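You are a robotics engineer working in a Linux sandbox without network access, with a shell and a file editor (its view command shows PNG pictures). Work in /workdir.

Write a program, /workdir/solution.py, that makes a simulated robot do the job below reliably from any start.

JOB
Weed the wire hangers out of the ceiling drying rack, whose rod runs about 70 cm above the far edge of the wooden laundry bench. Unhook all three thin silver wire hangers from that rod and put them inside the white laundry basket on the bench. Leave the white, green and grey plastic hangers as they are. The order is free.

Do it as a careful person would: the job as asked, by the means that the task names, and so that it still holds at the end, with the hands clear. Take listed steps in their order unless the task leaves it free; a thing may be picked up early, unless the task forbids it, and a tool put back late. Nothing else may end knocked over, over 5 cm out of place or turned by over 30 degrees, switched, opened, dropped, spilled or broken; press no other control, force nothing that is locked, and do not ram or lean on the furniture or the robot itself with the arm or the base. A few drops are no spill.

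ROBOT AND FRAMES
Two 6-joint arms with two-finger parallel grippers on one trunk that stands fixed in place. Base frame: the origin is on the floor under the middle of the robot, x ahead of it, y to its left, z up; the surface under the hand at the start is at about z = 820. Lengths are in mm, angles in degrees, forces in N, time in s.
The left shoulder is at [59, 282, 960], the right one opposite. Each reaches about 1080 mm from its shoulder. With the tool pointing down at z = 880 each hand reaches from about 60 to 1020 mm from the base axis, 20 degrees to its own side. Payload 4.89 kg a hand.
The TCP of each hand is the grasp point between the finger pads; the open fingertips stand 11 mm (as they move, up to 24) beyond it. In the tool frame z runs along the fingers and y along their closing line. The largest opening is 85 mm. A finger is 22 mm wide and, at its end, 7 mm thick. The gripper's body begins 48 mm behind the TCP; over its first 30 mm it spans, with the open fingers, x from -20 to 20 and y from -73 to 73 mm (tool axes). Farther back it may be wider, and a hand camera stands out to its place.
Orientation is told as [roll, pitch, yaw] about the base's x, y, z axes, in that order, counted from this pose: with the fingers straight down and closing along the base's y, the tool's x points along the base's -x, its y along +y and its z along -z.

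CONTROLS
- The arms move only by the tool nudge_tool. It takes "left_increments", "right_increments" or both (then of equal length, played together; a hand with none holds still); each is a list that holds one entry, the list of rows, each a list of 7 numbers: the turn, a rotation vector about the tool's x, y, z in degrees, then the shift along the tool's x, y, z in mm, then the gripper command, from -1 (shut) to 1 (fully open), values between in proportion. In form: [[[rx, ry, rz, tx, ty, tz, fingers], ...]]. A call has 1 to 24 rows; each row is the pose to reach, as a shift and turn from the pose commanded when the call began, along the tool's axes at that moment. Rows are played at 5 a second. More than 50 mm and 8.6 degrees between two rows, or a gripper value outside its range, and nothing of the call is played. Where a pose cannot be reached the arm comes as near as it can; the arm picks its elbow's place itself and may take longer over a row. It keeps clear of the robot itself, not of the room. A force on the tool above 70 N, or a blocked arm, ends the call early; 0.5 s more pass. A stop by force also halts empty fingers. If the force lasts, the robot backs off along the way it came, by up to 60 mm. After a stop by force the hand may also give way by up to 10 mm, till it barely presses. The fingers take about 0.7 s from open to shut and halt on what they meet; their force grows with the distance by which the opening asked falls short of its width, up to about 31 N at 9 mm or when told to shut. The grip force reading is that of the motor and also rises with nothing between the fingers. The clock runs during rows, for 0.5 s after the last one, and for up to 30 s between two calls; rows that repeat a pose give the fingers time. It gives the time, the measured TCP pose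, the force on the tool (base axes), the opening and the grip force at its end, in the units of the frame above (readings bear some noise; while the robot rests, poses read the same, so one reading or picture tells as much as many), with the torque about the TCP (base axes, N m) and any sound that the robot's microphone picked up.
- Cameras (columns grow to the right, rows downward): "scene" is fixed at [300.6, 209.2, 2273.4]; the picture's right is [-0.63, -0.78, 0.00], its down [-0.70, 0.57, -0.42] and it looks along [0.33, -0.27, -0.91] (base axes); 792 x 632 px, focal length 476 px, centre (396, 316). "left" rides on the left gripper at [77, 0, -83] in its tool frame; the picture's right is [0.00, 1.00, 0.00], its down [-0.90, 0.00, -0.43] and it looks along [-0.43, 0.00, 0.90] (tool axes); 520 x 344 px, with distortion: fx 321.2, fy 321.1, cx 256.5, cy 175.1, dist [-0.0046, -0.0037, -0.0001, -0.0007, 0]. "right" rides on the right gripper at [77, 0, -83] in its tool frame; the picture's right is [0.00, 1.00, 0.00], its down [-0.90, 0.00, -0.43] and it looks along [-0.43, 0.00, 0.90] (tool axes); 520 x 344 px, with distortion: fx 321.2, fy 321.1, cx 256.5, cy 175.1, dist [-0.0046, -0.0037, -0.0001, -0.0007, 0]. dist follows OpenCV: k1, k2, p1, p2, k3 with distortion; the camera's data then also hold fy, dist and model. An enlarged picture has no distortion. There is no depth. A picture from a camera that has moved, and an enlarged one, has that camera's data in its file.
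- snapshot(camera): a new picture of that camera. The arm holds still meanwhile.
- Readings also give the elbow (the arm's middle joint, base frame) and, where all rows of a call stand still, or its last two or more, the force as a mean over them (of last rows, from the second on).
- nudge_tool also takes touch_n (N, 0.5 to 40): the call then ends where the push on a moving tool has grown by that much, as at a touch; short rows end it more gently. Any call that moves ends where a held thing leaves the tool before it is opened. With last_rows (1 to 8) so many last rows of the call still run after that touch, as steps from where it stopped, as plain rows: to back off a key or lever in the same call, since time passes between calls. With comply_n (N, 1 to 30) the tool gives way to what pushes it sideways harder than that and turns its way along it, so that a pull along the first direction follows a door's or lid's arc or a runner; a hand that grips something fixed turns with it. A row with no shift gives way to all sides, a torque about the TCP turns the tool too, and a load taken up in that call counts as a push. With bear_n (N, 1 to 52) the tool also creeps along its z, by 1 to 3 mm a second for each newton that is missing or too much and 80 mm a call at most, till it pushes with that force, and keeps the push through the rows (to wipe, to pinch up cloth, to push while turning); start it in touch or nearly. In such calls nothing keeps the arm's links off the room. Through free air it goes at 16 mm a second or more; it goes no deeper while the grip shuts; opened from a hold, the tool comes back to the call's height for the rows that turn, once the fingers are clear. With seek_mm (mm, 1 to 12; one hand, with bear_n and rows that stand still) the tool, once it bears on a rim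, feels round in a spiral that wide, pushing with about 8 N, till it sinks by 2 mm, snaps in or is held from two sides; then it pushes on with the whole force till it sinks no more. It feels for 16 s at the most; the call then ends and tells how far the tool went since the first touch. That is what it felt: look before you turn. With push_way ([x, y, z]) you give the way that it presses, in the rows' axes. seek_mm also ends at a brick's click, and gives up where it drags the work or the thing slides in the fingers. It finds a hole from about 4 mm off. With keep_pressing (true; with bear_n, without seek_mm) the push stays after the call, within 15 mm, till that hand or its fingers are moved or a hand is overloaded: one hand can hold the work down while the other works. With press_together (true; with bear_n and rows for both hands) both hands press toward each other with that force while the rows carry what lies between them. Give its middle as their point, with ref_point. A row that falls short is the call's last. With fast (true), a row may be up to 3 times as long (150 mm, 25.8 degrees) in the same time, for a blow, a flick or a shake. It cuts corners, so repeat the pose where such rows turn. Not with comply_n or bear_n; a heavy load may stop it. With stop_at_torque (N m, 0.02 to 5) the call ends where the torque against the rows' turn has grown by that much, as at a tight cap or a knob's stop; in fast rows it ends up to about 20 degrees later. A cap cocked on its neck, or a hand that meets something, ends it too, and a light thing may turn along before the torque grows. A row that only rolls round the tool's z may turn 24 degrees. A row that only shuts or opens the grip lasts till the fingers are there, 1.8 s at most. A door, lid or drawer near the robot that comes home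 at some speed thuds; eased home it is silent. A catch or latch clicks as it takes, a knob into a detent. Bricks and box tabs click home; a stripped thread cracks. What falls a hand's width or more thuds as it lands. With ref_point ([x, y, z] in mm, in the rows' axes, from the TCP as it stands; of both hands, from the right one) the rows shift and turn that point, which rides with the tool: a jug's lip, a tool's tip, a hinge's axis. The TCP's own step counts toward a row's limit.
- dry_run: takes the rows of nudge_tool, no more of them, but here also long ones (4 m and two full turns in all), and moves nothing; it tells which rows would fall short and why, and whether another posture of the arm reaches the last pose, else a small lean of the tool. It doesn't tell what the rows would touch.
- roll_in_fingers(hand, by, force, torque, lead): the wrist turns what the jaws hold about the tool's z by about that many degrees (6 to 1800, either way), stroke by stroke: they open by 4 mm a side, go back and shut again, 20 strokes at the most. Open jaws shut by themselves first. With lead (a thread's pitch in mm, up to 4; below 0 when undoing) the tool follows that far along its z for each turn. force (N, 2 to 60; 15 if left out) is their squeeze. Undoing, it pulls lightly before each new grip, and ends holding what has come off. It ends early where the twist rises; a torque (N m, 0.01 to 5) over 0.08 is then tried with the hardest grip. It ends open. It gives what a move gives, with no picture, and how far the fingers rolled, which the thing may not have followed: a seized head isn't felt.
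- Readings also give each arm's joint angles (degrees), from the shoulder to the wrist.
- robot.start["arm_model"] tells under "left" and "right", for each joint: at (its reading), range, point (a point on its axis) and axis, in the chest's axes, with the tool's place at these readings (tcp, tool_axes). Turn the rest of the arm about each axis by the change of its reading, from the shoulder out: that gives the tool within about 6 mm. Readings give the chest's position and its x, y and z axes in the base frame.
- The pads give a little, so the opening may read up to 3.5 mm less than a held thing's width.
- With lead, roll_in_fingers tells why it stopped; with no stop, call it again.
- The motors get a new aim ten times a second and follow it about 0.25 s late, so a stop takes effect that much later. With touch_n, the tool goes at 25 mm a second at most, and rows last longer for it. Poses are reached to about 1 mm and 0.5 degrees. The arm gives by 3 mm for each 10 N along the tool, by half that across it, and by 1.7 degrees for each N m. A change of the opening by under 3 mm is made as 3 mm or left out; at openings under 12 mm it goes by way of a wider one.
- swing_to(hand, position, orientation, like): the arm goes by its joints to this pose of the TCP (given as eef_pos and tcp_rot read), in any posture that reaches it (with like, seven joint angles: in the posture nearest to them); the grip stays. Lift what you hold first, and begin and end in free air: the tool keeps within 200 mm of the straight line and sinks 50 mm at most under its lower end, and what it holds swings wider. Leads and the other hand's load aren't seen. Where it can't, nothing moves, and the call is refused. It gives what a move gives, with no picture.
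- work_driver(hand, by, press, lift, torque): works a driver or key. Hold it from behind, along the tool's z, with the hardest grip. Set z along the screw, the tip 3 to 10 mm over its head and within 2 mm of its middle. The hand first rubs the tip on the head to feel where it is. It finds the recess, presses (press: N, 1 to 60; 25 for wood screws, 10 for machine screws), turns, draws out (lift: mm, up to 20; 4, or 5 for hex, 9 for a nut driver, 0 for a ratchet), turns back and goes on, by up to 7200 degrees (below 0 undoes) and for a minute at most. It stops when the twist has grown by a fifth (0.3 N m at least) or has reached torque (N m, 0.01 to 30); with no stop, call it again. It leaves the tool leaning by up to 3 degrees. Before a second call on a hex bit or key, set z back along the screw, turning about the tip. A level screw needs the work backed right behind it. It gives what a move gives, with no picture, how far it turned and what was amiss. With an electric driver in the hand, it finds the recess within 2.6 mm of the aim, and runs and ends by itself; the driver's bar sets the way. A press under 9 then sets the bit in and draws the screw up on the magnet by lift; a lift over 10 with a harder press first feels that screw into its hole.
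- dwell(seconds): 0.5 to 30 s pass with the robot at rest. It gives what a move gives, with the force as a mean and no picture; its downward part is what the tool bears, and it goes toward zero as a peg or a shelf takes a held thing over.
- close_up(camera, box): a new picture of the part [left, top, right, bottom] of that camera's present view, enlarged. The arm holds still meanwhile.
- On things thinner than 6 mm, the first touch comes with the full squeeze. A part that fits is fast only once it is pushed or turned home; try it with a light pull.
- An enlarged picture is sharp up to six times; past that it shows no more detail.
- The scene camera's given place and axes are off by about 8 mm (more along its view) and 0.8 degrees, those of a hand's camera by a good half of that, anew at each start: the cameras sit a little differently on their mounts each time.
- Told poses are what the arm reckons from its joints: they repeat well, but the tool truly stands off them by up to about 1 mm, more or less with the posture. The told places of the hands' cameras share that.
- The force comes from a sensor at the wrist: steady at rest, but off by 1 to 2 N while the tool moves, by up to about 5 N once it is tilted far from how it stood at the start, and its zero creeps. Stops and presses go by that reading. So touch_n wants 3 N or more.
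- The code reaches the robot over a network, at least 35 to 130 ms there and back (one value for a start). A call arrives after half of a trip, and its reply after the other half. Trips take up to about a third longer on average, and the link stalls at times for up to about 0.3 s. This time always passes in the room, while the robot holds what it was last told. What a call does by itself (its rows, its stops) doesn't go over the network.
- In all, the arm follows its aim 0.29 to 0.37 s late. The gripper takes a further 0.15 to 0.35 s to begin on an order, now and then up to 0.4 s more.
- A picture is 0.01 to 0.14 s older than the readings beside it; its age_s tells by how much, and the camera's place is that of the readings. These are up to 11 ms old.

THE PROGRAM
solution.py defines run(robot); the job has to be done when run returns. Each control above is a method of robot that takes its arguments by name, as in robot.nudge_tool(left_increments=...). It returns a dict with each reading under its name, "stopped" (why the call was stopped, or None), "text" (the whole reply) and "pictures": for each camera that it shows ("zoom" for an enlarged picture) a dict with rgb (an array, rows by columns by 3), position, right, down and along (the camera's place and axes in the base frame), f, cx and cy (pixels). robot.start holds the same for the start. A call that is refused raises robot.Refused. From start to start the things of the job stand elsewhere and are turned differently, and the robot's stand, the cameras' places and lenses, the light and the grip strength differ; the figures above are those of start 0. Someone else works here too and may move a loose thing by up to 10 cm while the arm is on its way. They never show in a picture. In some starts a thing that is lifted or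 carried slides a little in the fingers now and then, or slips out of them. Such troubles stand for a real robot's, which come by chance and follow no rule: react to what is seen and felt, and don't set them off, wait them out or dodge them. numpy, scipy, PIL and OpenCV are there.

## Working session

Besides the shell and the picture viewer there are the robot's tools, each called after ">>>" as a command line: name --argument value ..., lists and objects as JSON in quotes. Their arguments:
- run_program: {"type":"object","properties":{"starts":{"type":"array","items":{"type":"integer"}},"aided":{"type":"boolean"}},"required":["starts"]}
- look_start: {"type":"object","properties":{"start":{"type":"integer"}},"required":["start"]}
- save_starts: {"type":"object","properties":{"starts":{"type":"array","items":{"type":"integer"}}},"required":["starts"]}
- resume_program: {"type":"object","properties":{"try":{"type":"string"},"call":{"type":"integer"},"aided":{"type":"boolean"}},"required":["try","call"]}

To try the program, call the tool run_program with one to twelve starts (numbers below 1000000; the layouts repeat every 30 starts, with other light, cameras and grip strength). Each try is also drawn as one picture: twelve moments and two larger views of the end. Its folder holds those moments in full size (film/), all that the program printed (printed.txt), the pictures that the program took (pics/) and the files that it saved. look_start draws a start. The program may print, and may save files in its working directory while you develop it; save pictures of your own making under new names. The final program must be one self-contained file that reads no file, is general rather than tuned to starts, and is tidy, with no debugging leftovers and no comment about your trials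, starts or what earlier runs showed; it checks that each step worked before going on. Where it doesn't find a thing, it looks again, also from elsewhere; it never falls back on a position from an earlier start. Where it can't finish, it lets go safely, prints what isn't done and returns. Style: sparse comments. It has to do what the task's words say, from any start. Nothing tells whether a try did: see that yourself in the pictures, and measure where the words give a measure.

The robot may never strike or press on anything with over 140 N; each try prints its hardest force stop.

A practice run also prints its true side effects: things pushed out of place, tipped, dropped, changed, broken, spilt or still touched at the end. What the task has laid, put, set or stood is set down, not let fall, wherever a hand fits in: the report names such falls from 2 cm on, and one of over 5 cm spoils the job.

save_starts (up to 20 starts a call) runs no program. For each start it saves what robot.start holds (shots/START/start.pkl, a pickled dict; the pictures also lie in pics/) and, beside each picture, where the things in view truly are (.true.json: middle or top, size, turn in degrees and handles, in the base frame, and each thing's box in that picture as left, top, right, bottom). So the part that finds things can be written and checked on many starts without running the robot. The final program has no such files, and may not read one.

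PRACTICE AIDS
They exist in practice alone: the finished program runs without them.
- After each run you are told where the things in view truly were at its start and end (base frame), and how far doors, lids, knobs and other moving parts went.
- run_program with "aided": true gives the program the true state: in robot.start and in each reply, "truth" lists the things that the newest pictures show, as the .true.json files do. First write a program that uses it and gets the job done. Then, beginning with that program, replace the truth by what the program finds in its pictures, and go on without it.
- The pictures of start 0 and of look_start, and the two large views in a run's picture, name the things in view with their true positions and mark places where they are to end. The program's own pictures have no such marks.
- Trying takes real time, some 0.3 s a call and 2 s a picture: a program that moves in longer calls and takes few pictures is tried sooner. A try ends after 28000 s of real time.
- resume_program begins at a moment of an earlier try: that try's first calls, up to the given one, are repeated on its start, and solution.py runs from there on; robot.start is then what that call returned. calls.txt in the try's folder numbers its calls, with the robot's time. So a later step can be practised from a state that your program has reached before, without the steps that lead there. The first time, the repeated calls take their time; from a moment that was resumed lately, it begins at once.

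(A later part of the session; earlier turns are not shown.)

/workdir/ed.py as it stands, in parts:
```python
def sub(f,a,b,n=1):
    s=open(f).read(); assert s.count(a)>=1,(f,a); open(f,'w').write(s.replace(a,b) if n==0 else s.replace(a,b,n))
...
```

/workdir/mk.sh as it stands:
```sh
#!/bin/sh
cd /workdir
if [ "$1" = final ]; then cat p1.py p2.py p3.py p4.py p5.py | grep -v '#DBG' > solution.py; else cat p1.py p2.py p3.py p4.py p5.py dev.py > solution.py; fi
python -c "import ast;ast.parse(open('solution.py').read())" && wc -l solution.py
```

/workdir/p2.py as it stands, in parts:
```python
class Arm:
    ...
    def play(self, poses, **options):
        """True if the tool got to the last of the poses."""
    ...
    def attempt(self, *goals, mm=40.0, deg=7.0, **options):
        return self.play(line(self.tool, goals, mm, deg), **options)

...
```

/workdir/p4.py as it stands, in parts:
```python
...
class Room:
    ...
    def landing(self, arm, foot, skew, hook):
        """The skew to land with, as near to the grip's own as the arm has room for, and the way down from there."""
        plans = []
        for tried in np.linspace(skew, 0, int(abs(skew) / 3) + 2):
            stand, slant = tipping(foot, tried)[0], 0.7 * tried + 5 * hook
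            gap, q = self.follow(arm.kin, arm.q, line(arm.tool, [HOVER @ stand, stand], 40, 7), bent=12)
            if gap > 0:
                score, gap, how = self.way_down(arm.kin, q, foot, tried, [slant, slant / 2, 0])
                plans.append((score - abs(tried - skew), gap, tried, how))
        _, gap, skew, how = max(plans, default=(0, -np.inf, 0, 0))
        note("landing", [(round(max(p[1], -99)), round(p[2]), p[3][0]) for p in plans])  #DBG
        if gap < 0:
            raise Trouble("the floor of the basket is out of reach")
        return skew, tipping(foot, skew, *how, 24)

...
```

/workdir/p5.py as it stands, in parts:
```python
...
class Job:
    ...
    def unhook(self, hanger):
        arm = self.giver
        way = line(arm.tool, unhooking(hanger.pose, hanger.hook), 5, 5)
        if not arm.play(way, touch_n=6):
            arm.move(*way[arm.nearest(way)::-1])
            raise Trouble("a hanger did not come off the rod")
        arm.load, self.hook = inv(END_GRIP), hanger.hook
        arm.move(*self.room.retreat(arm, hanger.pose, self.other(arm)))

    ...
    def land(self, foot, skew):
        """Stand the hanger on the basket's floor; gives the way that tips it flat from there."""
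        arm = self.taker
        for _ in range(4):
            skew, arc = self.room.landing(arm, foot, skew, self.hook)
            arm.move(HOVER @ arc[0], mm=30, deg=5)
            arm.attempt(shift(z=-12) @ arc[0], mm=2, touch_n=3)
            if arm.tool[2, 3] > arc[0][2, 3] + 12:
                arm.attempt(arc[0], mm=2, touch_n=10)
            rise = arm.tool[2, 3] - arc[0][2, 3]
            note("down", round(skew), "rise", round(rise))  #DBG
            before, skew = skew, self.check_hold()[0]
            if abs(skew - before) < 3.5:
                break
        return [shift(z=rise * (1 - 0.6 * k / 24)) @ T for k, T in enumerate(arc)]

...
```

```bash
cd /workdir && cat p1.py p2.py
```

```text
import itertools
from functools import cached_property
from types import SimpleNamespace

import cv2
import numpy as np
from scipy.ndimage import gaussian_filter, gaussian_filter1d, maximum_filter
from scipy.signal import fftconvolve
from scipy.spatial.transform import Rotation as Rot

X, Y, Z = np.eye(3)
DOWN = np.diag([-1.0, 1.0, -1.0])
BENCH_Z = 820.0
FLOOR_Z, RIM_Z = BENCH_Z + 4, BENCH_Z + 270
ROD_RADIUS = 11.5
OPEN = 85.0


class Trouble(Exception):
    pass


# ---------------------------------------------------------------- geometry

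def first(entry):
    return entry[0]


def unit(v):
    v = np.asarray(v, float)
    return v / np.maximum(np.linalg.norm(v, axis=-1, keepdims=True), 1e-9)


def pose(p=(0, 0, 0), R=None):
    T = np.eye(4)
    T[:3, 3] = p
    if R is not None:
        T[:3, :3] = R
    return T


def shift(x=0.0, y=0.0, z=0.0):
    return pose((x, y, z))


def turn(axis, deg, about=(0, 0, 0)):
    R = Rot.from_rotvec(axis * deg, degrees=True).as_matrix()
    return pose(about - R @ about, R)


def inv(T):
    return np.linalg.inv(T)


def apply(T, points):
    return np.asarray(points) @ np.swapaxes(T[..., :3, :3], -1, -2) + T[..., None, :3, 3]


def difference(A, B):
    D = inv(A) @ B
    return np.r_[Rot.from_matrix(D[:3, :3]).as_rotvec(degrees=True), D[:3, 3]]


def offset(d):
    return pose(d[3:], Rot.from_rotvec(d[:3], degrees=True).as_matrix())


def apart(A, B):
    d = difference(A, B)
    return np.linalg.norm(d[3:]), np.linalg.norm(d[:3])


def line(start, goals, mm, deg):
    poses = []
    for goal in goals:
        length, angle = apart(start, goal)
        n = int(max(1, np.ceil(length / mm), np.ceil(angle / deg)))
        poses += [start @ offset(difference(start, goal) * k / n) for k in range(1, n + 1)]
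        start = goal
    return poses


def level(az, el=0.0):
    """Fingers toward that bearing and elevation, closing sideways, camera on top."""
    return turn(Z, az) @ turn(Y, -90 - el) @ pose(R=DOWN) @ turn(Z, 180)


def basket_gap(basket, balls):
    p = apply(inv(basket), balls[:, :3])
    height = np.clip(p[:, 2], FLOOR_Z, RIM_Z - 9)
    t = (height - FLOOR_Z) / (RIM_Z - FLOOR_Z)
    lip = 9.0 * (t > 0.85)
    q = np.abs(p[:, :2]) - np.column_stack([156 + 28 * t, 61 + 28 * t])
    side = np.linalg.norm(np.maximum(q, 0), axis=1) + np.minimum(q.max(1), 0) - 88 - lip
    return (np.hypot(side, p[:, 2] - height) - lip - balls[:, 3]).min()


def ball_gap(a, b):
    return (np.linalg.norm(a[:, None, :3] - b[:, :3], axis=2) - a[:, None, 3] - b[:, 3]).min()


def resample(corners, step):
    """Points along a polyline, and its direction at each."""
    corners = np.asarray(corners, float)
    along = np.r_[0, np.cumsum(np.linalg.norm(np.diff(corners, axis=0), axis=1))]
    cuts = np.linspace(0, along[-1], max(2, round(along[-1] / step) + 1))
    p = np.column_stack([np.interp(cuts, along, c) for c in corners.T])
    return (p[1:] + p[:-1]) / 2, unit(p[1:] - p[:-1])


def curves(polylines, step):
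    return [np.vstack(part) for part in zip(*(resample(c, step) for c in polylines))]


# A hanger's frame: origin in the middle of its bar, x along the bar, z toward the hook.
HALF = [(0, 0), (195, 0), (200, 1), (207, 5), (210, 13), (208, 24), (200, 37), (187, 48.5), (170, 57.5), (150, 62),
        (140, 59.5), (129, 53.5), (120, 58), (100, 68), (60, 83), (20, 98), (10, 104), (4, 116), (0, 122)]
HOOK = [(0, 122), (0, 133), (10, 142), (20, 152), (24, 164), (23, 175), (17, 185), (9, 189.5), (0, 191),
        (-9, 189), (-17, 184), (-23, 174), (-25, 164), (-23, 156)]
LUG = [(136, -2), (136, -14), (143, -23), (152, -25), (160, -23), (165, -18), (165, -12)]
ROD_V, RING_V, FOOT_V = 177.0, 167.0, -27.0


def flat(outline, sign):
    return [(sign * u, 0, v) for u, v in outline]


BODY = [flat(part, sign) for part in (HALF, LUG) for sign in (-1, 1)]
HULL = curves(BODY + [flat(HOOK, 1)], 24)[0]
RING, PIVOT = (0, 0, RING_V), (-200, 0, 25)
SAGGED_HULL = np.vstack([HULL, apply(turn(Y, 13, PIVOT), HULL[HULL[:, 2] < 20])])


def hanger_balls(H, hull=HULL):
    return np.column_stack([apply(H, hull), np.full(len(hull), 5.0)])


# ---------------------------------------------------------------- arms

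class Kinematics:
    def __init__(self, start, side):
        m = {k: np.array(v, float) for k, v in start["arm_model"][side].items()}
        chest = pose(start["chest position"], np.transpose(start["chest axes"]))
        self.at = m["at"]
        self.limits = m["range"].T + np.outer([3, -3], m["range"][:, 1] > 0)
        self.point = apply(chest, m["point"])
        self.axis = unit(m["axis"] @ chest[:3, :3].T)
        self.tool = chest @ pose(m["tcp"], Rot.from_matrix(m["tool_axes"].T).as_matrix())
        self.inward = -1.0 if side == "left" else 1.0
        self.bend = -self.inward
        self.hull = HULL if side == "left" else SAGGED_HULL

    def forward(self, q):
        turns = Rot.from_rotvec(self.axis * np.radians(q - self.at)[:, None]).as_matrix()
        R, t = np.eye(3), np.zeros(3)
        points, axes = [], []
        for p, a, T in zip(self.point, self.axis, turns):
            points.append(R @ p + t)
            axes.append(R @ a)
            t = t + R @ (p - T @ p)
            R = R @ T
        return pose(t, R) @ self.tool, np.array(points), np.array(axes)

    def inverse(self, goal, q):
        q = np.array(q, float)
        for _ in range(40):
            T, points, axes = self.forward(q)
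            err = np.r_[goal[:3, 3] - T[:3, 3], 200 * Rot.from_matrix(goal[:3, :3] @ T[:3, :3].T).as_rotvec()]
            if np.linalg.norm(err) < 0.5:
                return q
            J = np.vstack([np.cross(axes, T[:3, 3] - points).T, 200 * axes.T])
            dq = np.degrees(np.linalg.solve(J.T @ J + 25 * np.eye(7), J.T @ err))
            q = np.clip(q + dq * min(1, 20 / np.abs(dq).max()), *self.limits)
        return None

    def posture(self, goal):
        """Joint angles for a pose, elbow up and the wrist bent to the side that this arm works with."""
        wrist = apply(goal, [(0, 0, -242)])[0] - self.point[0]
        bearing = np.arctan2(self.inward * wrist[1], wrist[0]) - np.arcsin(min(1, 134 / np.hypot(*wrist[:2])))
        q = np.array([np.degrees(bearing), 0, 0, 90, 90, 90, 0.0])
        across = self.forward(q)[2][1]
        along = self.bend * goal[:3, 2]
        q[4] = (np.degrees(np.arctan2(along @ np.cross(across, Z), -along[2])) + 166) % 360 - 76
        q[5] = self.bend * np.degrees(np.arccos(np.clip(self.inward * goal[:3, 2] @ across, -1, 1)))
        T, points, axes = self.forward(q)
        if np.linalg.norm(points[4] + goal[:3, 3] - T[:3, 3] - points[0]) > 806:
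            return None
        q[6] = difference(T, goal)[2] * np.sign(axes[6] @ T[:3, 2])
        return self.inverse(goal, np.clip(q, *self.limits))

    def balls(self, q, load=None):
        """Spheres (x, y, z, radius) that cover the links, the hand and a hanger held at `load`."""
        T, p, a = self.forward(q)
        across = self.inward * a[1]
        h = apply(T, [(0, 0, -262), (0, 0, -85), (0, -45, -60), (0, 45, -60), (40, 0, -110), (77, 0, -95),
                      (0, 0, -30), (0, 0, 0)])
        links = [(p[0], p[1] + 20 * across, 72, 4), (p[1], p[3] + 131 * across, 47, 30),
                 (p[3] + 145 * across, p[3], 60, 4), (p[3], p[4], 60, 18),
                 (p[4] - 28 * across, p[5], 50, 7), (p[5] + 0.2 * (p[5] - p[6]), p[6], 46, 6), (h[0], h[1], 42, 8),
                 (h[2], h[3], 28, 3), (h[4], h[5], 30, 2), (h[6], h[7], 22, 2)]
        balls = [np.column_stack([np.linspace(s, e, n), np.full(n, r)]) for s, e, r, n in links]
        return np.vstack(balls if load is None else balls + [hanger_balls(T @ load, self.hull)])


class Arm:
    def __init__(self, robot, side):
        self.robot, self.side = robot, side
        self.kin = Kinematics(robot.start, side)
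        self.read(robot.start)
        self.opening = OPEN
        self.load = None
        self.mount = camera_mount(robot.start["pictures"][side], self.tool)

    def read(self, reply):
        s = self.side
        R = Rot.from_euler("xyz", reply[s + "_tcp_rot"], degrees=True).as_matrix()
        self.tool = pose(reply[s + "_eef_pos"], R @ DOWN)
        self.q = np.array(reply[s + "_joint angles"], float)
        self.width = reply[s + "_grip_width"]
        if self.width < 1.5:
            self.load = None

    def play(self, poses, **options):
        """True if the tool got to the last of the poses."""
        command = 2 * self.opening / OPEN - 1
        for k in range(0, len(poses), 24):
            part = poses[k:k + 24]
            rows = [difference(self.tool, T).tolist() + [command] for T in part]
            reply = self.robot.nudge_tool(**{self.side + "_increments": [rows]}, **options)
            self.read(reply)
            mm, deg = apart(self.tool, part[-1])
            if not reply["stopped"] and mm > 5: note("settle", self.side, round(mm), self.q, [l for l in reply["text"].split("\n") if "row" in l])  #DBG
            if reply["stopped"] or mm > 15 or deg > 5:
                note("short", self.side, str(reply["stopped"])[:62], round(mm), round(deg), reply[self.side + "_contact_force"])  #DBG
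                return False
        return True

    def rest(self):
        self.read(self.robot.dwell(seconds=0.8))

    def attempt(self, *goals, mm=40.0, deg=7.0, **options):
        return self.play(line(self.tool, goals, mm, deg), **options)

    def move(self, *goals, **options):
        if not self.attempt(*goals, **options):
            raise Trouble(f"the {self.side} arm was stopped on its way")

    def fingers(self, opening):
        self.opening = opening
        self.play([self.tool] * 2)

    def nearest(self, poses):
        return int(np.argmin([apart(self.tool, T)[0] for T in poses]))

    def spans_hook(self):
        return 46 < self.width < 58

    def look(self):
        return View(self.robot.snapshot(camera=self.side)["pictures"][self.side], self.mount)

    def balls(self):
        return self.kin.balls(self.q, self.load)
```

```bash
cd /workdir && cat p3.py; cat ed.py; cat u10.py
```

```text
# ---------------------------------------------------------------- seeing

def rounded_box(a, b, r, z):
    t = np.radians(np.arange(0, 91, 10))
    arc = np.column_stack([a - r + r * np.cos(t), b - r + r * np.sin(t), np.full(len(t), z)])
    return np.vstack([arc, arc[::-1] * (-1, 1, 1), arc * (-1, -1, 1), arc[::-1] * (1, -1, 1), arc[:1]])


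def model(polylines, step, wire=False):
    points, tangents = curves(polylines, step)
    return SimpleNamespace(points=points, tangents=tangents, wire=wire)


def pad_edges(side):
    face, inner, outer = 42.5 * side, 44.1 * side, 49.3 * side
    return [[(11, inner, -24), (11, inner, 7)], [(11, outer, -24), (11, outer, 7)], [(9, face, 10.8), (-9, face, 10.8)],
            [(-10.5, face, -20), (-10.5, face, 9)]] + 3 * [[(11, inner, 8), (11, outer, 8)]]


PADS = model(pad_edges(1) + pad_edges(-1), 2)
RIM = model([rounded_box(290, 195, 105, RIM_Z), rounded_box(272, 177, 88, RIM_Z)], 8)
SKETCH, FRAME = model(BODY, 12, wire=True), model(BODY, 6, wire=True)
ENDS = [flat(HALF[2:8], s) for s in (1, -1)]
NECKS = {s: model([flat([(4, 137), (18, 150)], s)], 2, wire=True) for s in (1, -1)}
HANGERS = {s: model(BODY + 3 * ENDS + 2 * [flat(HOOK, s)], 5, wire=True) for s in (1, -1)}


class View:
    def __init__(self, picture, mount=np.eye(4)):
        self.pose = pose(picture["position"], np.transpose([picture[k] for k in ("right", "down", "along")])) @ mount
        self.eye = self.pose[:3, 3]
        self.f, self.centre = picture["f"], np.array([picture["cx"], picture["cy"]]) - 0.5
        rgb = np.asarray(picture["rgb"], np.float32)
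        if picture.get("dist") is not None:
            lens = np.array([[self.f, 0, self.centre[0]], [0, self.f, self.centre[1]], [0, 0, 1]])
            maps = cv2.initUndistortRectifyMap(lens, np.array(picture["dist"], float), None, lens, rgb.shape[1::-1], cv2.CV_32F)
            rgb = cv2.remap(rgb, *maps, cv2.INTER_CUBIC, borderMode=cv2.BORDER_REPLICATE).clip(0)
        self.rgb = rgb
        self.size = np.array(rgb.shape[1::-1])
        grey = rgb.mean(2)
        self.grey = np.log(grey + 0.3 * np.median(grey) + 1)

    def project(self, points):
        p = (points - self.eye) @ self.pose[:3, :3]
        scale = self.f / np.maximum(p[..., 2], 20)
        return p[..., :2] * scale[..., None] + self.centre, scale

    def inside(self, uv, border=3):
        return ((uv > border) & (uv < self.size - 1 - border)).all(-1)

    def sample(self, uv, image=None):
        rows = uv.reshape(-1, uv.shape[-2], 2).astype(np.float32)
        image = self.grey if image is None else image
        parts = [cv2.remap(image, rows[k:k + 30000], None, cv2.INTER_LINEAR, borderMode=cv2.BORDER_REPLICATE)
                 for k in range(0, len(rows), 30000)]
        return np.vstack(parts).reshape(uv.shape[:-1] + image.shape[2:])

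    @cached_property
    def lines(self):
        """For each of twelve directions, how much a thin line stands out near each pixel."""
        pixels = np.dstack(np.meshgrid(*map(np.arange, self.size)))
        maps = []
        for angle in np.arange(12) * np.pi / 12:
            along, normal = np.array([[np.cos(angle), np.sin(angle)], [-np.sin(angle), np.cos(angle)]])
            g = sum(self.sample(pixels + k * along) for k in (-3, -1.5, 0, 1.5, 3)) / 5
            a, b = (self.sample(pixels + k * normal, g) for k in (-3, 3))
            raw = np.maximum(np.abs(g - (a + b) / 2) - 0.6 * np.abs(a - b), 0)
            near = maximum_filter(raw / (raw + 0.08), 3)
            near = gaussian_filter(near, 1.3) - gaussian_filter(near, 8)
            maps.append(near / (near.std() + 0.02))
        return np.array(maps)

    def across(self, shape, T, reach):
        """Evidence (0 to 1) for a wire or an edge at steps to either side of each point of a shape."""
        points = apply(T, shape.points)
        uv, scale = self.project(points)
        ahead = self.project(apply(T, shape.points + shape.tangents))[0] - uv
        along = unit(ahead)
        normal = along[..., ::-1] * (1, -1)
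        step = np.maximum(scale, 0.6) if shape.wire else np.full_like(scale, 0.6)
        cut = uv[..., None, :] + (normal * step[..., None])[..., None, :] * np.arange(-reach - 4, reach + 5)[:, None]
        g = sum(self.sample(cut + k * along[..., None, :]) for k in (-2, 0, 2)) / 3
        if shape.wire:
            middle, spread = (g[..., 8:] + g[..., :-8]) / 2, np.abs(g[..., 8:] - g[..., :-8])
            raw = sum(np.abs(g[..., k:k - 8] - middle) for k in (3, 4, 5)) / 3 - 0.6 * spread
        else:
            raw = 0.5 * np.abs(g[..., 5:-3] - g[..., 3:-5])
        raw = np.maximum(raw, 0)
        weight = np.minimum(np.linalg.norm(ahead, axis=-1) / scale, 1) * self.inside(uv)
        return raw / (raw + 0.06), weight, uv, normal / step[..., None]


def support(views, shape, T, slack=2):
    """How much better the pictures show a shape at T than just beside it."""
    total = mass = 0
    for view in views:
        evidence, weight = view.across(shape, T, 8)[:2]
        gain = evidence[..., 8 - slack:9 + slack].max(-1) - evidence[..., [0, 1, -2, -1]].mean(-1)
        total, mass = total + (gain * weight).sum(-1), mass + weight.sum(-1)
    return total / np.maximum(mass, 0.15 * len(shape.points))


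def fit(views, shape, T, spread, about=(0, 0, 0)):
    """The pose near T that the pictures show best; spread is its likely error, as in difference()."""
    rng = np.random.default_rng(0)
    spread = np.asarray(spread, float)

    def at(x):
        return T @ pose(about) @ offset(x * spread) @ inv(pose(about))

    x, cov = np.zeros(6), np.eye(6)
    for count in (4000, 1500, 800, 500, 400, 400):
        tries = rng.multivariate_normal(np.zeros(6), cov, count).astype(np.float32)
        tries[0] = 0
        score, mass = 0, 1e-6
        for view in views:
            evidence, weight, uv, normal = view.across(shape, at(x), 50)
            seen = weight > 0.05
            if not seen.any():
                continue
            slope = np.float32([((view.project(apply(at(x + d), shape.points))[0] - uv) * normal).sum(1)[seen] * 100
                                for d in np.eye(6) / 100])
            moves = tries @ slope
            evidence = gaussian_filter1d(evidence[seen], 0.6 + 0.12 * moves.std(), axis=1)
            cells = np.stack([moves + 50, np.broadcast_to(np.float32(range(seen.sum())), moves.shape)], -1)
            score, mass = score + view.sample(cells, evidence) @ weight[seen], mass + weight.sum()
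        strain = (x + tries) ** 2 * (spread > 0)
        best = tries[np.argsort(0.002 * strain.sum(1) + (strain > 16).sum(1) - score / mass)[:30]]
        x, cov = x + best[0], 1.3 * np.cov(best.T) + 0.03 * cov
    return at(x)


def search_plane(views, shape, z, span, cell=5.0):
    """Likely poses of a shape that lies level at height z over the bench, the best first."""
    xs, ys = np.arange(-50, 1000, cell), np.arange(-850, 850, cell)
    ground = np.dstack([*np.meshgrid(xs, ys, indexing="ij"), np.full((len(xs), len(ys)), z)])
    field = 0
    for view in views:
        uv = view.project(ground)[0]
        g = view.sample(uv, cv2.GaussianBlur(view.grey, None, 1.0))
        slope = (cv2.Sobel(g, -1, 0, 1) + 1j * cv2.Sobel(g, -1, 1, 0)) / 8
        field = field + view.inside(uv) * slope ** 2 / (np.abs(slope) ** 2 + 0.03 ** 2)
    field = gaussian_filter(field, 1.2) - gaussian_filter(field, 7)
    half = int(np.linalg.norm(shape.points[:, :2], axis=1).max() / cell) + 2
    scores = []
    for yaw in range(0, span, 3):
        stamp = np.zeros((2 * half + 1,) * 2, np.complex64)
        cells = np.round(apply(turn(Z, yaw), shape.points)[:, :2] / cell).astype(int)
        np.add.at(stamp, tuple((half - cells).T), -(apply(turn(Z, yaw), shape.tangents) @ (1, -1j, 0)) ** 2)
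        scores.append(fftconvolve(field, stamp, "same").real)
    return [shift(xs[i], ys[j]) @ turn(Z, 3 * k) for k, i, j in peaks(np.array(scores), 9)[:20]]


def camera_mount(picture, tool):
    """The error of a hand camera's given pose, from where it shows the open fingers."""
    view = View(picture)
    return inv(view.pose) @ tool @ inv(fit([view], PADS, tool, (0.4, 0.4, 0.4, 5, 5, 5))) @ view.pose


def best_fit(views, shape, guesses, spread, about=(0, 0, 0)):
    poses = [fit(views, shape, T, spread, about) for T in guesses]
    return max(((support(views, shape, T), T) for T in poses), key=first)


def baskets_in(views, guesses):
    return [fit(views, RIM, T, (0, 0, 2.5, 15, 15, 0)) for T in guesses[:6]]


def rod_places(views):
    """Where (x, z) a dark rod may run across in front of the robot, the best first."""
    grid = np.stack(np.meshgrid(np.arange(740, 1160, 3.0), np.arange(1400, 1620, 2.0), np.arange(-380, 0, 20.0),
                                indexing="ij"), -1)[..., [0, 2, 1]]
    score = 0
    for view, side in itertools.product(views, (-1, 1)):
        out = side * unit(np.cross(Y, grid - view.eye))
        inner, outer = (view.sample(view.project(grid + r * out)[0]) for r in (ROD_RADIUS - 4, ROD_RADIUS + 4))
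        score = score + np.tanh(3 * (outer - inner)).mean(-1)
    return [grid[i, j, 0, ::2] for i, j in peaks(score, 11)]


def peaks(score, size):
    cells = np.argwhere(score == maximum_filter(score, size))
    return cells[np.argsort(-score[tuple(cells.T)])]


def scan(views, shape, poses):
    """A quick, forgiving score for a wire shape at each of many poses."""
    total = 0
    for view in views:
        uv, scale = view.project(apply(poses, shape.points))
        ahead = view.project(apply(poses, shape.points + shape.tangents))[0] - uv
        bins = np.round(np.arctan2(ahead[..., 1], ahead[..., 0]) * 12 / np.pi).astype(int) % 12
        u, v = np.moveaxis(np.clip(np.round(uv), 0, view.size - 1).astype(int), -1, 0)
        weight = view.inside(uv) * np.minimum(np.linalg.norm(ahead, axis=-1) / scale, 1)
        total = total + np.sqrt(0.05 + np.maximum((view.lines[bins, v, u] * weight).mean(-1), -0.05))
    return total / len(views)


def hangers_on(views, rod):
    """The wire hangers on a rod at (x, z), the surest first; hook is 1 where a hook opens toward the robot, else -1."""
    places = np.array([shift(rod[0], y, rod[1] - ROD_V) for y in range(-620, 300, 3)])
    poses = places[:, None] @ np.array([turn(Z, yaw) for yaw in np.arange(-45, 46, 1.5)])
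    guesses = [poses[i, j] for i, j in peaks(scan(views, SKETCH, poses), 9)[:8]]
    fits = [fit(views, FRAME, H, (0.5, 0.5, 1.5, 4, 4, 4)) for H in guesses]
    scores = [np.sort([support([view], FRAME, H) for view in views])[:2 * len(views) // 3].mean() for H in fits]
    note("rod", rod, [(round(H[1, 3]), round(s, 2)) for s, H in zip(scores, fits)])  #DBG
    found = []
    for score, H in sorted(zip(scores, fits), key=first, reverse=True):
        if score > 0.35 and all(abs(H[1, 3] - other.pose[1, 3]) > 10 for other in found):
            vote = sum(s * support([view], NECKS[s], H, 1) for view in views for s in NECKS)
            note("neck", round(vote, 2), H=H)  #DBG
            found.append(SimpleNamespace(pose=H, hook=1 if vote > 0 else -1, sure=abs(vote) > 0.8))
    return found
def sub(f,a,b,n=1):
    s=open(f).read(); assert s.count(a)>=1,(f,a); open(f,'w').write(s.replace(a,b) if n==0 else s.replace(a,b,n))
def between(f,a,b,new):
    s=open(f).read(); i=s.index(a); j=s.index(b,i) if b else len(s); open(f,'w').write(s[:i]+new+s[j:])
from lib import *
import glob,sys
rows=[]
for f in sorted(glob.glob('runs/%s_*/log.pkl'%sys.argv[1])):
    run,s=f.split('/')[1].split('_start')
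    try: l=load(run,s)
    except: continue
    m=mount_of(l,'left');k=0
    for e in l:
        if e['tag']=='pic': p=e
        if e['tag']=='hold': A=arm_at(l,p['n'],'left');H0=e['H'];T0=A.tool;w0=A.width
        if e['tag']=='flat':
            hook=(1,-1,1)[k];k+=1
            A=arm_at(l,p['n'],'left');T1=A.tool;L0=inv(T0)@H0;d0=difference(inv(hook_grip())@pose(RING),L0@pose(RING))
            w=[x for x in p['truth'] if x['name']=='wire hanger' and 840<x['foot_top_z'][1]<1200]
            used=Rot.from_matrix((T1@inv(T0))[:3,:3])
            if not w or A.width<46: rows.append((-d0[1]*hook,f'{run}/{s} h{hook:+} skew*h {-d0[1]*hook:5.1f} twist*h {d0[2]*hook:5.1f} w {w0} {A.width} LOST'));continue
            w=w[0];v=View(p['pic'],m)
            # guess: ring at the tool, centre at the true centre
            z=unit(T1[:3,3]-w['centre']);best=(-1,None);gs=[]
            x0=unit(H0[:3,0]-z*(H0[:3,0]@z));G=pose(T1[:3,3],np.column_stack([x0,np.cross(z,x0),z]))@inv(pose(RING))
            sc,H1=best_fit([v],HANGERS[hook],[G@turn(Z,a) for a in (-18,-9,0,9,18)],(2,2,4,2,3,3),RING)
            L1=inv(T1)@H1;r=Rot.from_matrix((inv(L0)@L1)[:3,:3]).as_rotvec(degrees=True);ax=unit(r)*np.sign(r[0])
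            yh=inv(L1)[:3,1];yh*=np.sign(yh[0])
            rows.append((-d0[1]*hook,f'{run}/{s} h{hook:+} skew*h {-d0[1]*hook:5.1f} twist*h {d0[2]*hook:5.1f} w {w0} {A.width} sc {sc:.2f} slant*h {-np.degrees(ax[2])*hook:5.1f} out*h {np.degrees(ax[1])*hook:5.1f} end skew*h {-np.degrees(yh[2])*hook:5.1f} twist*h {np.degrees(yh[1])*hook:5.1f} barroll {np.degrees(np.arcsin(H1[2,0])):5.1f} ring {apply(L1,[RING])[0]}'))
for r in sorted(rows): print(r[1])
```

```bash
cd /workdir && timeout 550 python u10.py '02[57]' | cut -c1-170
```

```text
025/27 h+1 skew*h -13.9 twist*h   2.7 w 52.4 30.5 LOST
027/61 h+1 skew*h -10.8 twist*h   1.5 w 53.1 52.8 sc 0.49 slant*h   2.7 out*h   3.5 end skew*h   4.5 twist*h -10.6 barroll  -3.9 ring [-4.2  3.   0.6]
025/41 h+1 skew*h -10.7 twist*h   4.5 w 52.2 38.9 LOST
027/48 h-1 skew*h -10.5 twist*h  -4.8 w 52.0 51.7 sc 0.52 slant*h  -7.8 out*h   2.4 end skew*h  -8.8 twist*h  -1.1 barroll  -4.2 ring [ 4.5  2.2 -7.7]
025/25 h-1 skew*h -10.5 twist*h   2.3 w 52.4 0.0 LOST
027/29 h+1 skew*h -10.4 twist*h  -0.7 w 52.4 52.0 sc 0.58 slant*h  -1.3 out*h  -4.2 end skew*h  -0.8 twist*h -14.3 barroll  -7.0 ring [-2.3 -0.7  3.1]
027/48 h+1 skew*h  -9.8 twist*h   0.5 w 52.4 51.3 sc 0.43 slant*h   2.5 out*h  -5.8 end skew*h   7.2 twist*h -17.9 barroll -12.9 ring [-1.7 -0.5  3.2]
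027/28 h+1 skew*h  -9.3 twist*h   6.7 w 52.0 0.0 LOST
027/41 h+1 skew*h  -9.2 twist*h  -1.1 w 52.5 52.2 sc 0.67 slant*h   0.1 out*h  -2.4 end skew*h  -0.3 twist*h -12.2 barroll  -6.4 ring [-7.8  0.6  4.2]
027/25 h-1 skew*h  -8.6 twist*h  -1.0 w 52.4 52.1 sc 0.60 slant*h   1.2 out*h  -4.5 end skew*h   2.5 twist*h -15.4 barroll   9.8 ring [-4.9 -0.3  4.9]
027/41 h-1 skew*h  -8.6 twist*h   2.0 w 52.5 35.1 LOST
025/26 h+1 skew*h  -8.3 twist*h  -4.2 w 52.2 52.2 sc 0.60 slant*h  -7.8 out*h   3.2 end skew*h  -8.4 twist*h   2.3 barroll   8.9 ring [ 2.1 -0.9 -1.7]
027/41 h+1 skew*h  -8.1 twist*h   0.2 w 52.5 50.3 sc 0.71 slant*h   3.9 out*h  -0.5 end skew*h   9.6 twist*h -10.9 barroll  -7.4 ring [ 3.5  4.5 -4.1]
025/26 h+1 skew*h  -7.9 twist*h  -3.7 w 52.5 52.2 sc 0.51 slant*h  -4.1 out*h   0.7 end skew*h  -4.9 twist*h  -4.0 barroll   1.3 ring [-7.2  0.   8.8]
025/31 h-1 skew*h  -7.5 twist*h  -1.2 w 52.5 52.5 sc 0.45 slant*h   6.9 out*h  -5.4 end skew*h   0.7 twist*h -19.8 barroll  12.7 ring [-2.2 -2.6  0.1]
025/25 h+1 skew*h  -7.2 twist*h   1.4 w 52.4 51.6 sc 0.55 slant*h   4.9 out*h   0.1 end skew*h   9.9 twist*h -10.9 barroll  -2.6 ring [-6.6  2.1  8.6]
027/29 h+1 skew*h  -6.8 twist*h  -1.1 w 52.4 52.7 sc 0.60 slant*h   3.5 out*h  -2.0 end skew*h   5.9 twist*h -12.5 barroll  -6.6 ring [-3.1  0.5  3.1]
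025/41 h-1 skew*h  -6.3 twist*h   1.1 w 52.5 7.0 LOST
027/28 h-1 skew*h  -5.8 twist*h  -1.6 w 52.4 51.3 sc 0.58 slant*h   5.4 out*h  -7.5 end skew*h   6.8 twist*h -21.2 barroll  20.1 ring [-2.7 -0.3  3. ]
025/27 h+1 skew*h  -5.6 twist*h   2.1 w 52.4 52.1 sc 0.53 slant*h   7.0 out*h  -1.7 end skew*h  14.4 twist*h -11.6 barroll  -7.2 ring [-3.6  1.2  2.4]
025/41 h+1 skew*h  -5.0 twist*h   0.5 w 52.9 52.2 sc 0.71 slant*h   6.9 out*h  -0.8 end skew*h  10.9 twist*h -11.8 barroll  -7.5 ring [-5.1  1.3  4.3]
025/20 h-1 skew*h  -4.7 twist*h   0.7 w 52.9 52.0 sc 0.52 slant*h   6.0 out*h  -2.9 end skew*h  11.3 twist*h -12.2 barroll  10.8 ring [-1.2  0.2  2.8]
025/27 h-1 skew*h  -4.6 twist*h   1.0 w 52.9 52.4 sc 0.54 slant*h   7.4 out*h  -5.6 end skew*h  10.4 twist*h -17.8 barroll  15.7 ring [-2.9  0.7  0.4]
025/31 h+1 skew*h  -4.6 twist*h   2.9 w 52.5 50.8 sc 0.56 slant*h   6.4 out*h  -2.2 end skew*h   8.8 twist*h -12.7 barroll  -9.2 ring [-2.9  2.6  3.5]
025/25 h+1 skew*h  -3.6 twist*h   2.0 w 52.9 52.4 sc 0.67 slant*h   6.1 out*h  -1.0 end skew*h  10.2 twist*h  -9.7 barroll  -7.3 ring [-5.  -0.   3.3]
027/47 h+1 skew*h  -2.5 twist*h   0.3 w 53.2 53.2 sc 0.62 slant*h   4.4 out*h  -1.1 end skew*h   5.9 twist*h  -7.8 barroll  -7.5 ring [-2.1 -0.1 -0.5]
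025/42 h+1 skew*h  -1.7 twist*h   0.0 w 52.7 52.7 sc 0.48 slant*h  -0.5 out*h   8.4 end skew*h   8.0 twist*h   9.1 barroll  13.7 ring [-2.1  5.2 -0.4]
027/25 h+1 skew*h  -1.0 twist*h  -0.8 w 52.9 52.9 sc 0.59 slant*h   5.1 out*h  -0.4 end skew*h   7.1 twist*h  -6.3 barroll  -4.9 ring [-3.   0.2  1.8]
025/23 h-1 skew*h  -0.7 twist*h  -0.1 w 53.3 53.3 sc 0.62 slant*h   6.2 out*h  -1.9 end skew*h   7.7 twist*h  -8.9 barroll   5.0 ring [-2.6  0.1  1.1]
027/61 h+1 skew*h  -0.3 twist*h   0.1 w 53.1 53.1 sc 0.54 slant*h   4.0 out*h   3.7 end skew*h   7.2 twist*h  -1.1 barroll   5.2 ring [-0.6  1.5 -0.2]
027/61 h-1 skew*h  -0.3 twist*h  -0.5 w 53.1 53.1 sc 0.47 slant*h   4.5 out*h   1.0 end skew*h   4.6 twist*h  -3.8 barroll   0.0 ring [ 1.3 -1.9 -1.3]
027/23 h+1 skew*h  -0.0 twist*h  -0.0 w 53.3 53.3 sc 0.70 slant*h   4.3 out*h   0.1 end skew*h   6.1 twist*h  -3.8 barroll  -3.1 ring [-3.4  0.5  2.4]
027/23 h-1 skew*h   0.2 twist*h  -0.2 w 53.3 53.3 sc 0.62 slant*h   6.7 out*h  -3.2 end skew*h   6.8 twist*h -10.5 barroll   6.6 ring [-2.1  0.4  1.2]
027/28 h+1 skew*h   0.3 twist*h  -0.1 w 53.1 53.1 sc 0.59 slant*h   5.1 out*h   0.2 end skew*h   7.7 twist*h  -3.8 barroll  -0.3 ring [-2.3  0.9  0.2]
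025/42 h-1 skew*h   0.5 twist*h   0.0 w 53.3 53.3 sc 0.59 slant*h   2.7 out*h   3.0 end skew*h   6.2 twist*h   2.2 barroll  -6.7 ring [ 0.2 -2.8 -0.8]
027/48 h+1 skew*h   0.7 twist*h  -0.3 w 53.0 53.0 sc 0.57 slant*h   6.4 out*h   0.4 end skew*h   9.0 twist*h  -4.8 barroll   0.2 ring [-1.   1.3 -2.2]
027/29 h-1 skew*h   0.8 twist*h  -0.9 w 53.0 53.0 sc 0.63 slant*h   4.6 out*h  -3.3 end skew*h   2.4 twist*h  -8.5 barroll   6.6 ring [-2.9  0.7 -1.1]
025/42 h+1 skew*h   0.8 twist*h  -0.2 w 52.4 52.4 sc 0.62 slant*h   6.3 out*h   3.2 end skew*h  11.1 twist*h  -0.8 barroll   3.9 ring [-1.2  2.5 -1.4]
025/23 h+1 skew*h   1.0 twist*h  -0.2 w 53.3 53.3 sc 0.63 slant*h   3.9 out*h   0.4 end skew*h   5.5 twist*h  -2.1 barroll  -2.4 ring [-1.  -0.1  1.5]
027/47 h-1 skew*h   1.4 twist*h  -1.0 w 53.2 53.2 sc 0.62 slant*h   3.8 out*h   1.9 end skew*h   5.5 twist*h   0.1 barroll  -4.5 ring [-1.2 -2.6  0.7]
027/47 h+1 skew*h   1.5 twist*h   0.0 w 53.2 53.2 sc 0.58 slant*h   2.9 out*h   2.4 end skew*h   5.7 twist*h   2.1 barroll   1.7 ring [-2.7  1.2  1. ]
027/25 h+1 skew*h   1.8 twist*h  -0.7 w 53.2 53.2 sc 0.68 slant*h   6.0 out*h  -1.6 end skew*h   5.7 twist*h  -6.3 barroll  -6.4 ring [-3.7 -0.4  1.7]
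027/23 h+1 skew*h   2.1 twist*h  -0.5 w 53.3 53.3 sc 0.53 slant*h   9.5 out*h  -4.0 end skew*h   9.7 twist*h -12.6 barroll -13.5 ring [-2.3  0.2  8.6]
025/23 h+1 skew*h   2.1 twist*h  -0.1 w 53.3 53.6 sc 0.69 slant*h   3.5 out*h   1.6 end skew*h   5.4 twist*h   0.8 barroll   2.3 ring [-3.8  0.4  4.6]
025/20 h+1 skew*h   2.5 twist*h  -0.3 w 53.2 53.2 sc 0.59 slant*h   7.1 out*h  -0.7 end skew*h   8.2 twist*h  -5.3 barroll  -1.8 ring [-1.8 -0.2  1.4]
025/26 h-1 skew*h   2.7 twist*h  -0.2 w 52.9 52.9 sc 0.57 slant*h   9.1 out*h  -2.8 end skew*h   9.8 twist*h  -9.9 barroll   8.7 ring [-0.8 -0.3 -1. ]
025/20 h+1 skew*h   3.6 twist*h  -0.5 w 53.2 53.6 sc 0.58 slant*h   6.1 out*h  -1.5 end skew*h   5.7 twist*h  -4.7 barroll  -1.8 ring [-4.1 -0.3  5.5]
025/31 h+1 skew*h   5.0 twist*h  -0.4 w 53.2 53.2 sc 0.52 slant*h   1.9 out*h   7.6 end skew*h   9.1 twist*h  10.6 barroll  14.1 ring [-3.6  1.1 -1.2]
```

```bash
cd /workdir && mkdir -p old/v5 && cp p?.py dev.py old/v5/ && python - <<'E'
from ed import *
sub('p4.py',"0.7 * tried + 5 * hook","hook * (5.5 if hook * tried > -7 else -4)")
sub('p4.py',"as near to the grip's own as the arm","as near to the given one as the arm")
sub('p5.py',"""        for _ in range(4):
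            skew, arc = self.room.landing(arm, foot, skew, self.hook)
""","""        for squaring in (True, True, False, False):
            if squaring and not -3 < skew * self.hook < 7:
                skew = 2 * self.hook
            skew, arc = self.room.landing(arm, foot, skew, self.hook)
""")
sub('p5.py',"arm.attempt(arc[0], mm=2, touch_n=10)","arm.attempt(arc[0], mm=2, touch_n=12)")
sub('p5.py',"arm.play(way, touch_n=6)","arm.play(way, touch_n=10)")
E
./mk.sh
```

```text
1011 solution.py
```

>>> run_program --starts '[25,27,28,41,48,29]' --aided true

```text
start 25: the program ran to its end; ended at 316 s after 146 calls; force stops 0; side effects: none; picture: runs/028_start25/film.png
truly, at the start (base frame, mm): wire hanger middle [940.0, -197.0, 1409.0], turned 4.0 degrees; laundry basket middle [380.0, -111.0, 955.0], turned -90.0 degrees; wire hanger middle [940.0, -110.0, 1409.0], turned 163.0 degrees; wire hanger middle [940.0, -41.0, 1409.0], turned -17.0 degrees; clothes peg middle [692.0, -312.0, 825.0], turned -70.0 degrees; peg jaw middle [700.0, -314.0, 825.0], turned to -0.0 degrees (shut 0.0, open 16.0)
truly, at the end (base frame, mm): wire hanger middle [406.0, -125.0, 826.0], turned -84.0 degrees; laundry basket middle [380.0, -111.0, 955.0], turned -90.0 degrees; wire hanger middle [399.0, -116.0, 830.0], turned 92.0 degrees; wire hanger middle [390.0, -118.0, 834.0], turned -88.0 degrees
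truly, parts that move: peg jaw turns from 0 (shut) to 16 (open) degrees: -0 at the start, -0 to -0 on the way, -0 at the end; right rack extension slides from -190 (shut) to 120 (open) mm: 0 at the start, 0 to 0 on the way, 0 at the end; sock clip turns from 0 (shut) to 30 (open) degrees: -0 at the start, -0 to -0 on the way, -0 at the end; sock clip turns from 0 (shut) to 30 (open) degrees: -0 at the start, -0 to -0 on the way, -0 at the end; sock clip turns from 0 (shut) to 30 (open) degrees: -0 at the start, -0 to -0 on the way, -0 at the end; peg jaw turns from 0 (shut) to 16 (open) degrees: -0 at the start, -0 to -0 on the way, -0 at the end; peg jaw turns from 0 (shut) to 16 (open) degrees: -0 at the start, -0 to -0 on the way, -0 at the end; peg jaw turns from 0 (shut) to 16 (open) degrees: -0 at the start, -0 to -0 on the way, -0 at the end
Done: 3 of 3 wire hangers were laid in the basket.

start 27: the program ran to its end; ended at 351 s after 153 calls; force stops 0; side effects: none; picture: runs/028_start27/film.png
truly, at the start (base frame, mm): wire hanger middle [940.0, -197.0, 1409.0], turned 4.0 degrees; laundry basket middle [380.0, -182.0, 955.0], turned -90.0 degrees; wire hanger middle [940.0, -110.0, 1409.0], turned 163.0 degrees; wire hanger middle [940.0, -41.0, 1409.0], turned -17.0 degrees; peg jaw middle [615.0, -424.0, 825.0], turned to -0.0 degrees (shut 0.0, open 16.0); clothes peg middle [609.0, -430.0, 825.0], turned -15.0 degrees
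truly, at the end (base frame, mm): wire hanger middle [358.0, -178.0, 826.0], turned 93.0 degrees; laundry basket middle [383.0, -182.0, 955.0], turned -90.0 degrees; wire hanger middle [364.0, -169.0, 830.0], turned -82.0 degrees; wire hanger middle [370.0, -168.0, 834.0], turned 97.0 degrees
truly, parts that move: peg jaw turns from 0 (shut) to 16 (open) degrees: -0 at the start, -0 to -0 on the way, -0 at the end; right rack extension slides from -190 (shut) to 120 (open) mm: 0 at the start, 0 to 0 on the way, 0 at the end; peg jaw turns from 0 (shut) to 16 (open) degrees: -0 at the start, -0 to -0 on the way, -0 at the end; peg jaw turns from 0 (shut) to 16 (open) degrees: -0 at the start, -0 to -0 on the way, -0 at the end; peg jaw turns from 0 (shut) to 16 (open) degrees: -0 at the start, -0 to -0 on the way, -0 at the end; peg jaw turns from 0 (shut) to 16 (open) degrees: -0 at the start, -0 to -0 on the way, -0 at the end; peg jaw turns from 0 (shut) to 16 (open) degrees: -0 at the start, -0 to -0 on the way, -0 at the end; peg jaw turns from 0 (shut) to 16 (open) degrees: -0 at the start, -0 to -0 on the way, -0 at the end
Done: 3 of 3 wire hangers were laid in the basket.

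start 28: the program ran to its end; ended at 346 s after 151 calls; force stops 0; side effects: none; picture: runs/028_start28/film.png
truly, at the start (base frame, mm): wire hanger middle [940.0, -197.0, 1409.0], turned 4.0 degrees; laundry basket middle [380.0, -182.0, 955.0], turned -90.0 degrees; wire hanger middle [940.0, -110.0, 1409.0], turned 163.0 degrees; wire hanger middle [940.0, -41.0, 1409.0], turned -17.0 degrees
truly, at the end (base frame, mm): wire hanger middle [357.0, -179.0, 826.0], turned 95.0 degrees; laundry basket middle [381.0, -184.0, 955.0], turned -90.0 degrees; wire hanger middle [359.0, -179.0, 830.0], turned -86.0 degrees; wire hanger middle [368.0, -175.0, 834.0], turned 96.0 degrees
truly, parts that move: right rack extension slides from -190 (shut) to 120 (open) mm: 0 at the start, 0 to 0 on the way, 0 at the end; sock clip turns from 0 (shut) to 30 (open) degrees: -0 at the start, -0 to -0 on the way, -0 at the end; sock clip turns from 0 (shut) to 30 (open) degrees: -0 at the start, -0 to -0 on the way, -0 at the end; sock clip turns from 0 (shut) to 30 (open) degrees: -0 at the start, -0 to -0 on the way, -0 at the end; peg jaw turns from 0 (shut) to 16 (open) degrees: -0 at the start, -0 to -0 on the way, -0 at the end; peg jaw turns from 0 (shut) to 16 (open) degrees: -0 at the start, -0 to -0 on the way, -0 at the end; peg jaw turns from 0 (shut) to 16 (open) degrees: -0 at the start, -0 to -0 on the way, -0 at the end; peg jaw turns from 0 (shut) to 16 (open) degrees: -0 at the start, -0 to -0 on the way, -0 at the end
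Done: 3 of 3 wire hangers were laid in the basket.

start 41: the program ran to its end; ended at 329 s after 151 calls; force stops 0; side effects: none; picture: runs/028_start41/film.png
truly, at the start (base frame, mm): wire hanger middle [940.0, -397.0, 1409.0], turned 4.0 degrees; laundry basket middle [407.0, -162.0, 955.0], turned 74.0 degrees; wire hanger middle [940.0, -311.0, 1409.0], turned 163.0 degrees; wire hanger middle [940.0, -241.0, 1409.0], turned -17.0 degrees; plastic hanger middle [592.0, 415.0, 823.0], turned -90.0 degrees; plastic hanger middle [940.0, 289.0, 1410.0], turned 3.0 degrees; sponge middle [300.0, 300.0, 836.0]
truly, at the end (base frame, mm): wire hanger middle [427.0, -169.0, 826.0], turned -107.0 degrees; laundry basket middle [407.0, -162.0, 955.0], turned 74.0 degrees; wire hanger middle [425.0, -166.0, 830.0], turned 74.0 degrees; wire hanger middle [416.0, -165.0, 834.0], turned -107.0 degrees
truly, parts that move: right rack extension slides from -190 (shut) to 120 (open) mm: 0 at the start, 0 to 0 on the way, 0 at the end; peg jaw turns from 0 (shut) to 16 (open) degrees: -0 at the start, -0 to -0 on the way, -0 at the end; peg jaw turns from 0 (shut) to 16 (open) degrees: -0 at the start, -0 to -0 on the way, -0 at the end; peg jaw turns from 0 (shut) to 16 (open) degrees: -0 at the start, -0 to -0 on the way, -0 at the end; peg jaw turns from 0 (shut) to 16 (open) degrees: -0 at the start, -0 to -0 on the way, -0 at the end; peg jaw turns from 0 (shut) to 16 (open) degrees: -0 at the start, -0 to -0 on the way, -0 at the end; peg jaw turns from 0 (shut) to 16 (open) degrees: -0 at the start, -0 to -0 on the way, -0 at the end; drying rack slides from 0 (shut) to 850 (open) mm: -0 at the start, -0 to -0 on the way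, -0 at the end
Done: 3 of 3 wire hangers were laid in the basket.

start 48: the program ran to its end; ended at 352 s after 150 calls; force stops 0; side effects: none; picture: runs/028_start48/film.png
truly, at the start (base frame, mm): wire hanger middle [940.0, -197.0, 1409.0], turned 4.0 degrees; laundry basket middle [352.0, -234.0, 955.0], turned 88.0 degrees; wire hanger middle [940.0, -110.0, 1409.0], turned 163.0 degrees; wire hanger middle [940.0, -41.0, 1409.0], turned -17.0 degrees; peg jaw middle [615.0, -431.0, 825.0], turned to -0.0 degrees (shut 0.0, open 16.0); clothes peg middle [609.0, -437.0, 825.0], turned -15.0 degrees
truly, at the end (base frame, mm): wire hanger middle [326.0, -228.0, 826.0], turned 86.0 degrees; laundry basket middle [352.0, -234.0, 955.0], turned 87.0 degrees; wire hanger middle [330.0, -236.0, 830.0], turned -94.0 degrees; wire hanger middle [343.0, -231.0, 834.0], turned 88.0 degrees
truly, parts that move: peg jaw turns from 0 (shut) to 16 (open) degrees: -0 at the start, -0 to -0 on the way, -0 at the end; right rack extension slides from -190 (shut) to 120 (open) mm: 0 at the start, 0 to 0 on the way, 0 at the end; sock clip turns from 0 (shut) to 30 (open) degrees: -0 at the start, -0 to -0 on the way, -0 at the end; sock clip turns from 0 (shut) to 30 (open) degrees: -0 at the start, -0 to -0 on the way, -0 at the end; sock clip turns from 0 (shut) to 30 (open) degrees: -0 at the start, -0 to -0 on the way, -0 at the end; peg jaw turns from 0 (shut) to 16 (open) degrees: -0 at the start, -0 to -0 on the way, -0 at the end; peg jaw turns from 0 (shut) to 16 (open) degrees: -0 at the start, -0 to -0 on the way, -0 at the end; peg jaw turns from 0 (shut) to 16 (open) degrees: -0 at the start, -0 to -0 on the way, -0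 at the end
Done: 3 of 3 wire hangers were laid in the basket.

start 29: the program ran to its end; ended at 352 s after 160 calls; force stops 0; side effects: none; picture: runs/028_start29/film.png
truly, at the start (base frame, mm): wire hanger middle [940.0, -197.0, 1409.0], turned 4.0 degrees; laundry basket middle [380.0, -182.0, 955.0], turned -90.0 degrees; wire hanger middle [940.0, -110.0, 1409.0], turned 163.0 degrees; wire hanger middle [940.0, -41.0, 1409.0], turned -17.0 degrees
truly, at the end (base frame, mm): wire hanger middle [355.0, -216.0, 826.0], turned 88.0 degrees; laundry basket middle [382.0, -199.0, 955.0], turned -90.0 degrees; wire hanger middle [360.0, -207.0, 830.0], turned -107.0 degrees; wire hanger middle [370.0, -212.0, 834.0], turned 81.0 degrees
truly, parts that move: right rack extension slides from -190 (shut) to 120 (open) mm: 0 at the start, 0 to 0 on the way, 0 at the end; sock clip turns from 0 (shut) to 30 (open) degrees: -0 at the start, -0 to -0 on the way, -0 at the end; peg jaw turns from 0 (shut) to 16 (open) degrees: -0 at the start, -0 to -0 on the way, -0 at the end; peg jaw turns from 0 (shut) to 16 (open) degrees: -0 at the start, -0 to -0 on the way, -0 at the end; peg jaw turns from 0 (shut) to 16 (open) degrees: -0 at the start, -0 to -0 on the way, -0 at the end; peg jaw turns from 0 (shut) to 16 (open) degrees: -0 at the start, -0 to -0 on the way, -0 at the end; peg jaw turns from 0 (shut) to 16 (open) degrees: -0 at the start, -0 to -0 on the way, -0 at the end; peg jaw turns from 0 (shut) to 16 (open) degrees: -0 at the start, -0 to -0 on the way, -0 at the end
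Done: 3 of 3 wire hangers were laid in the basket.
```

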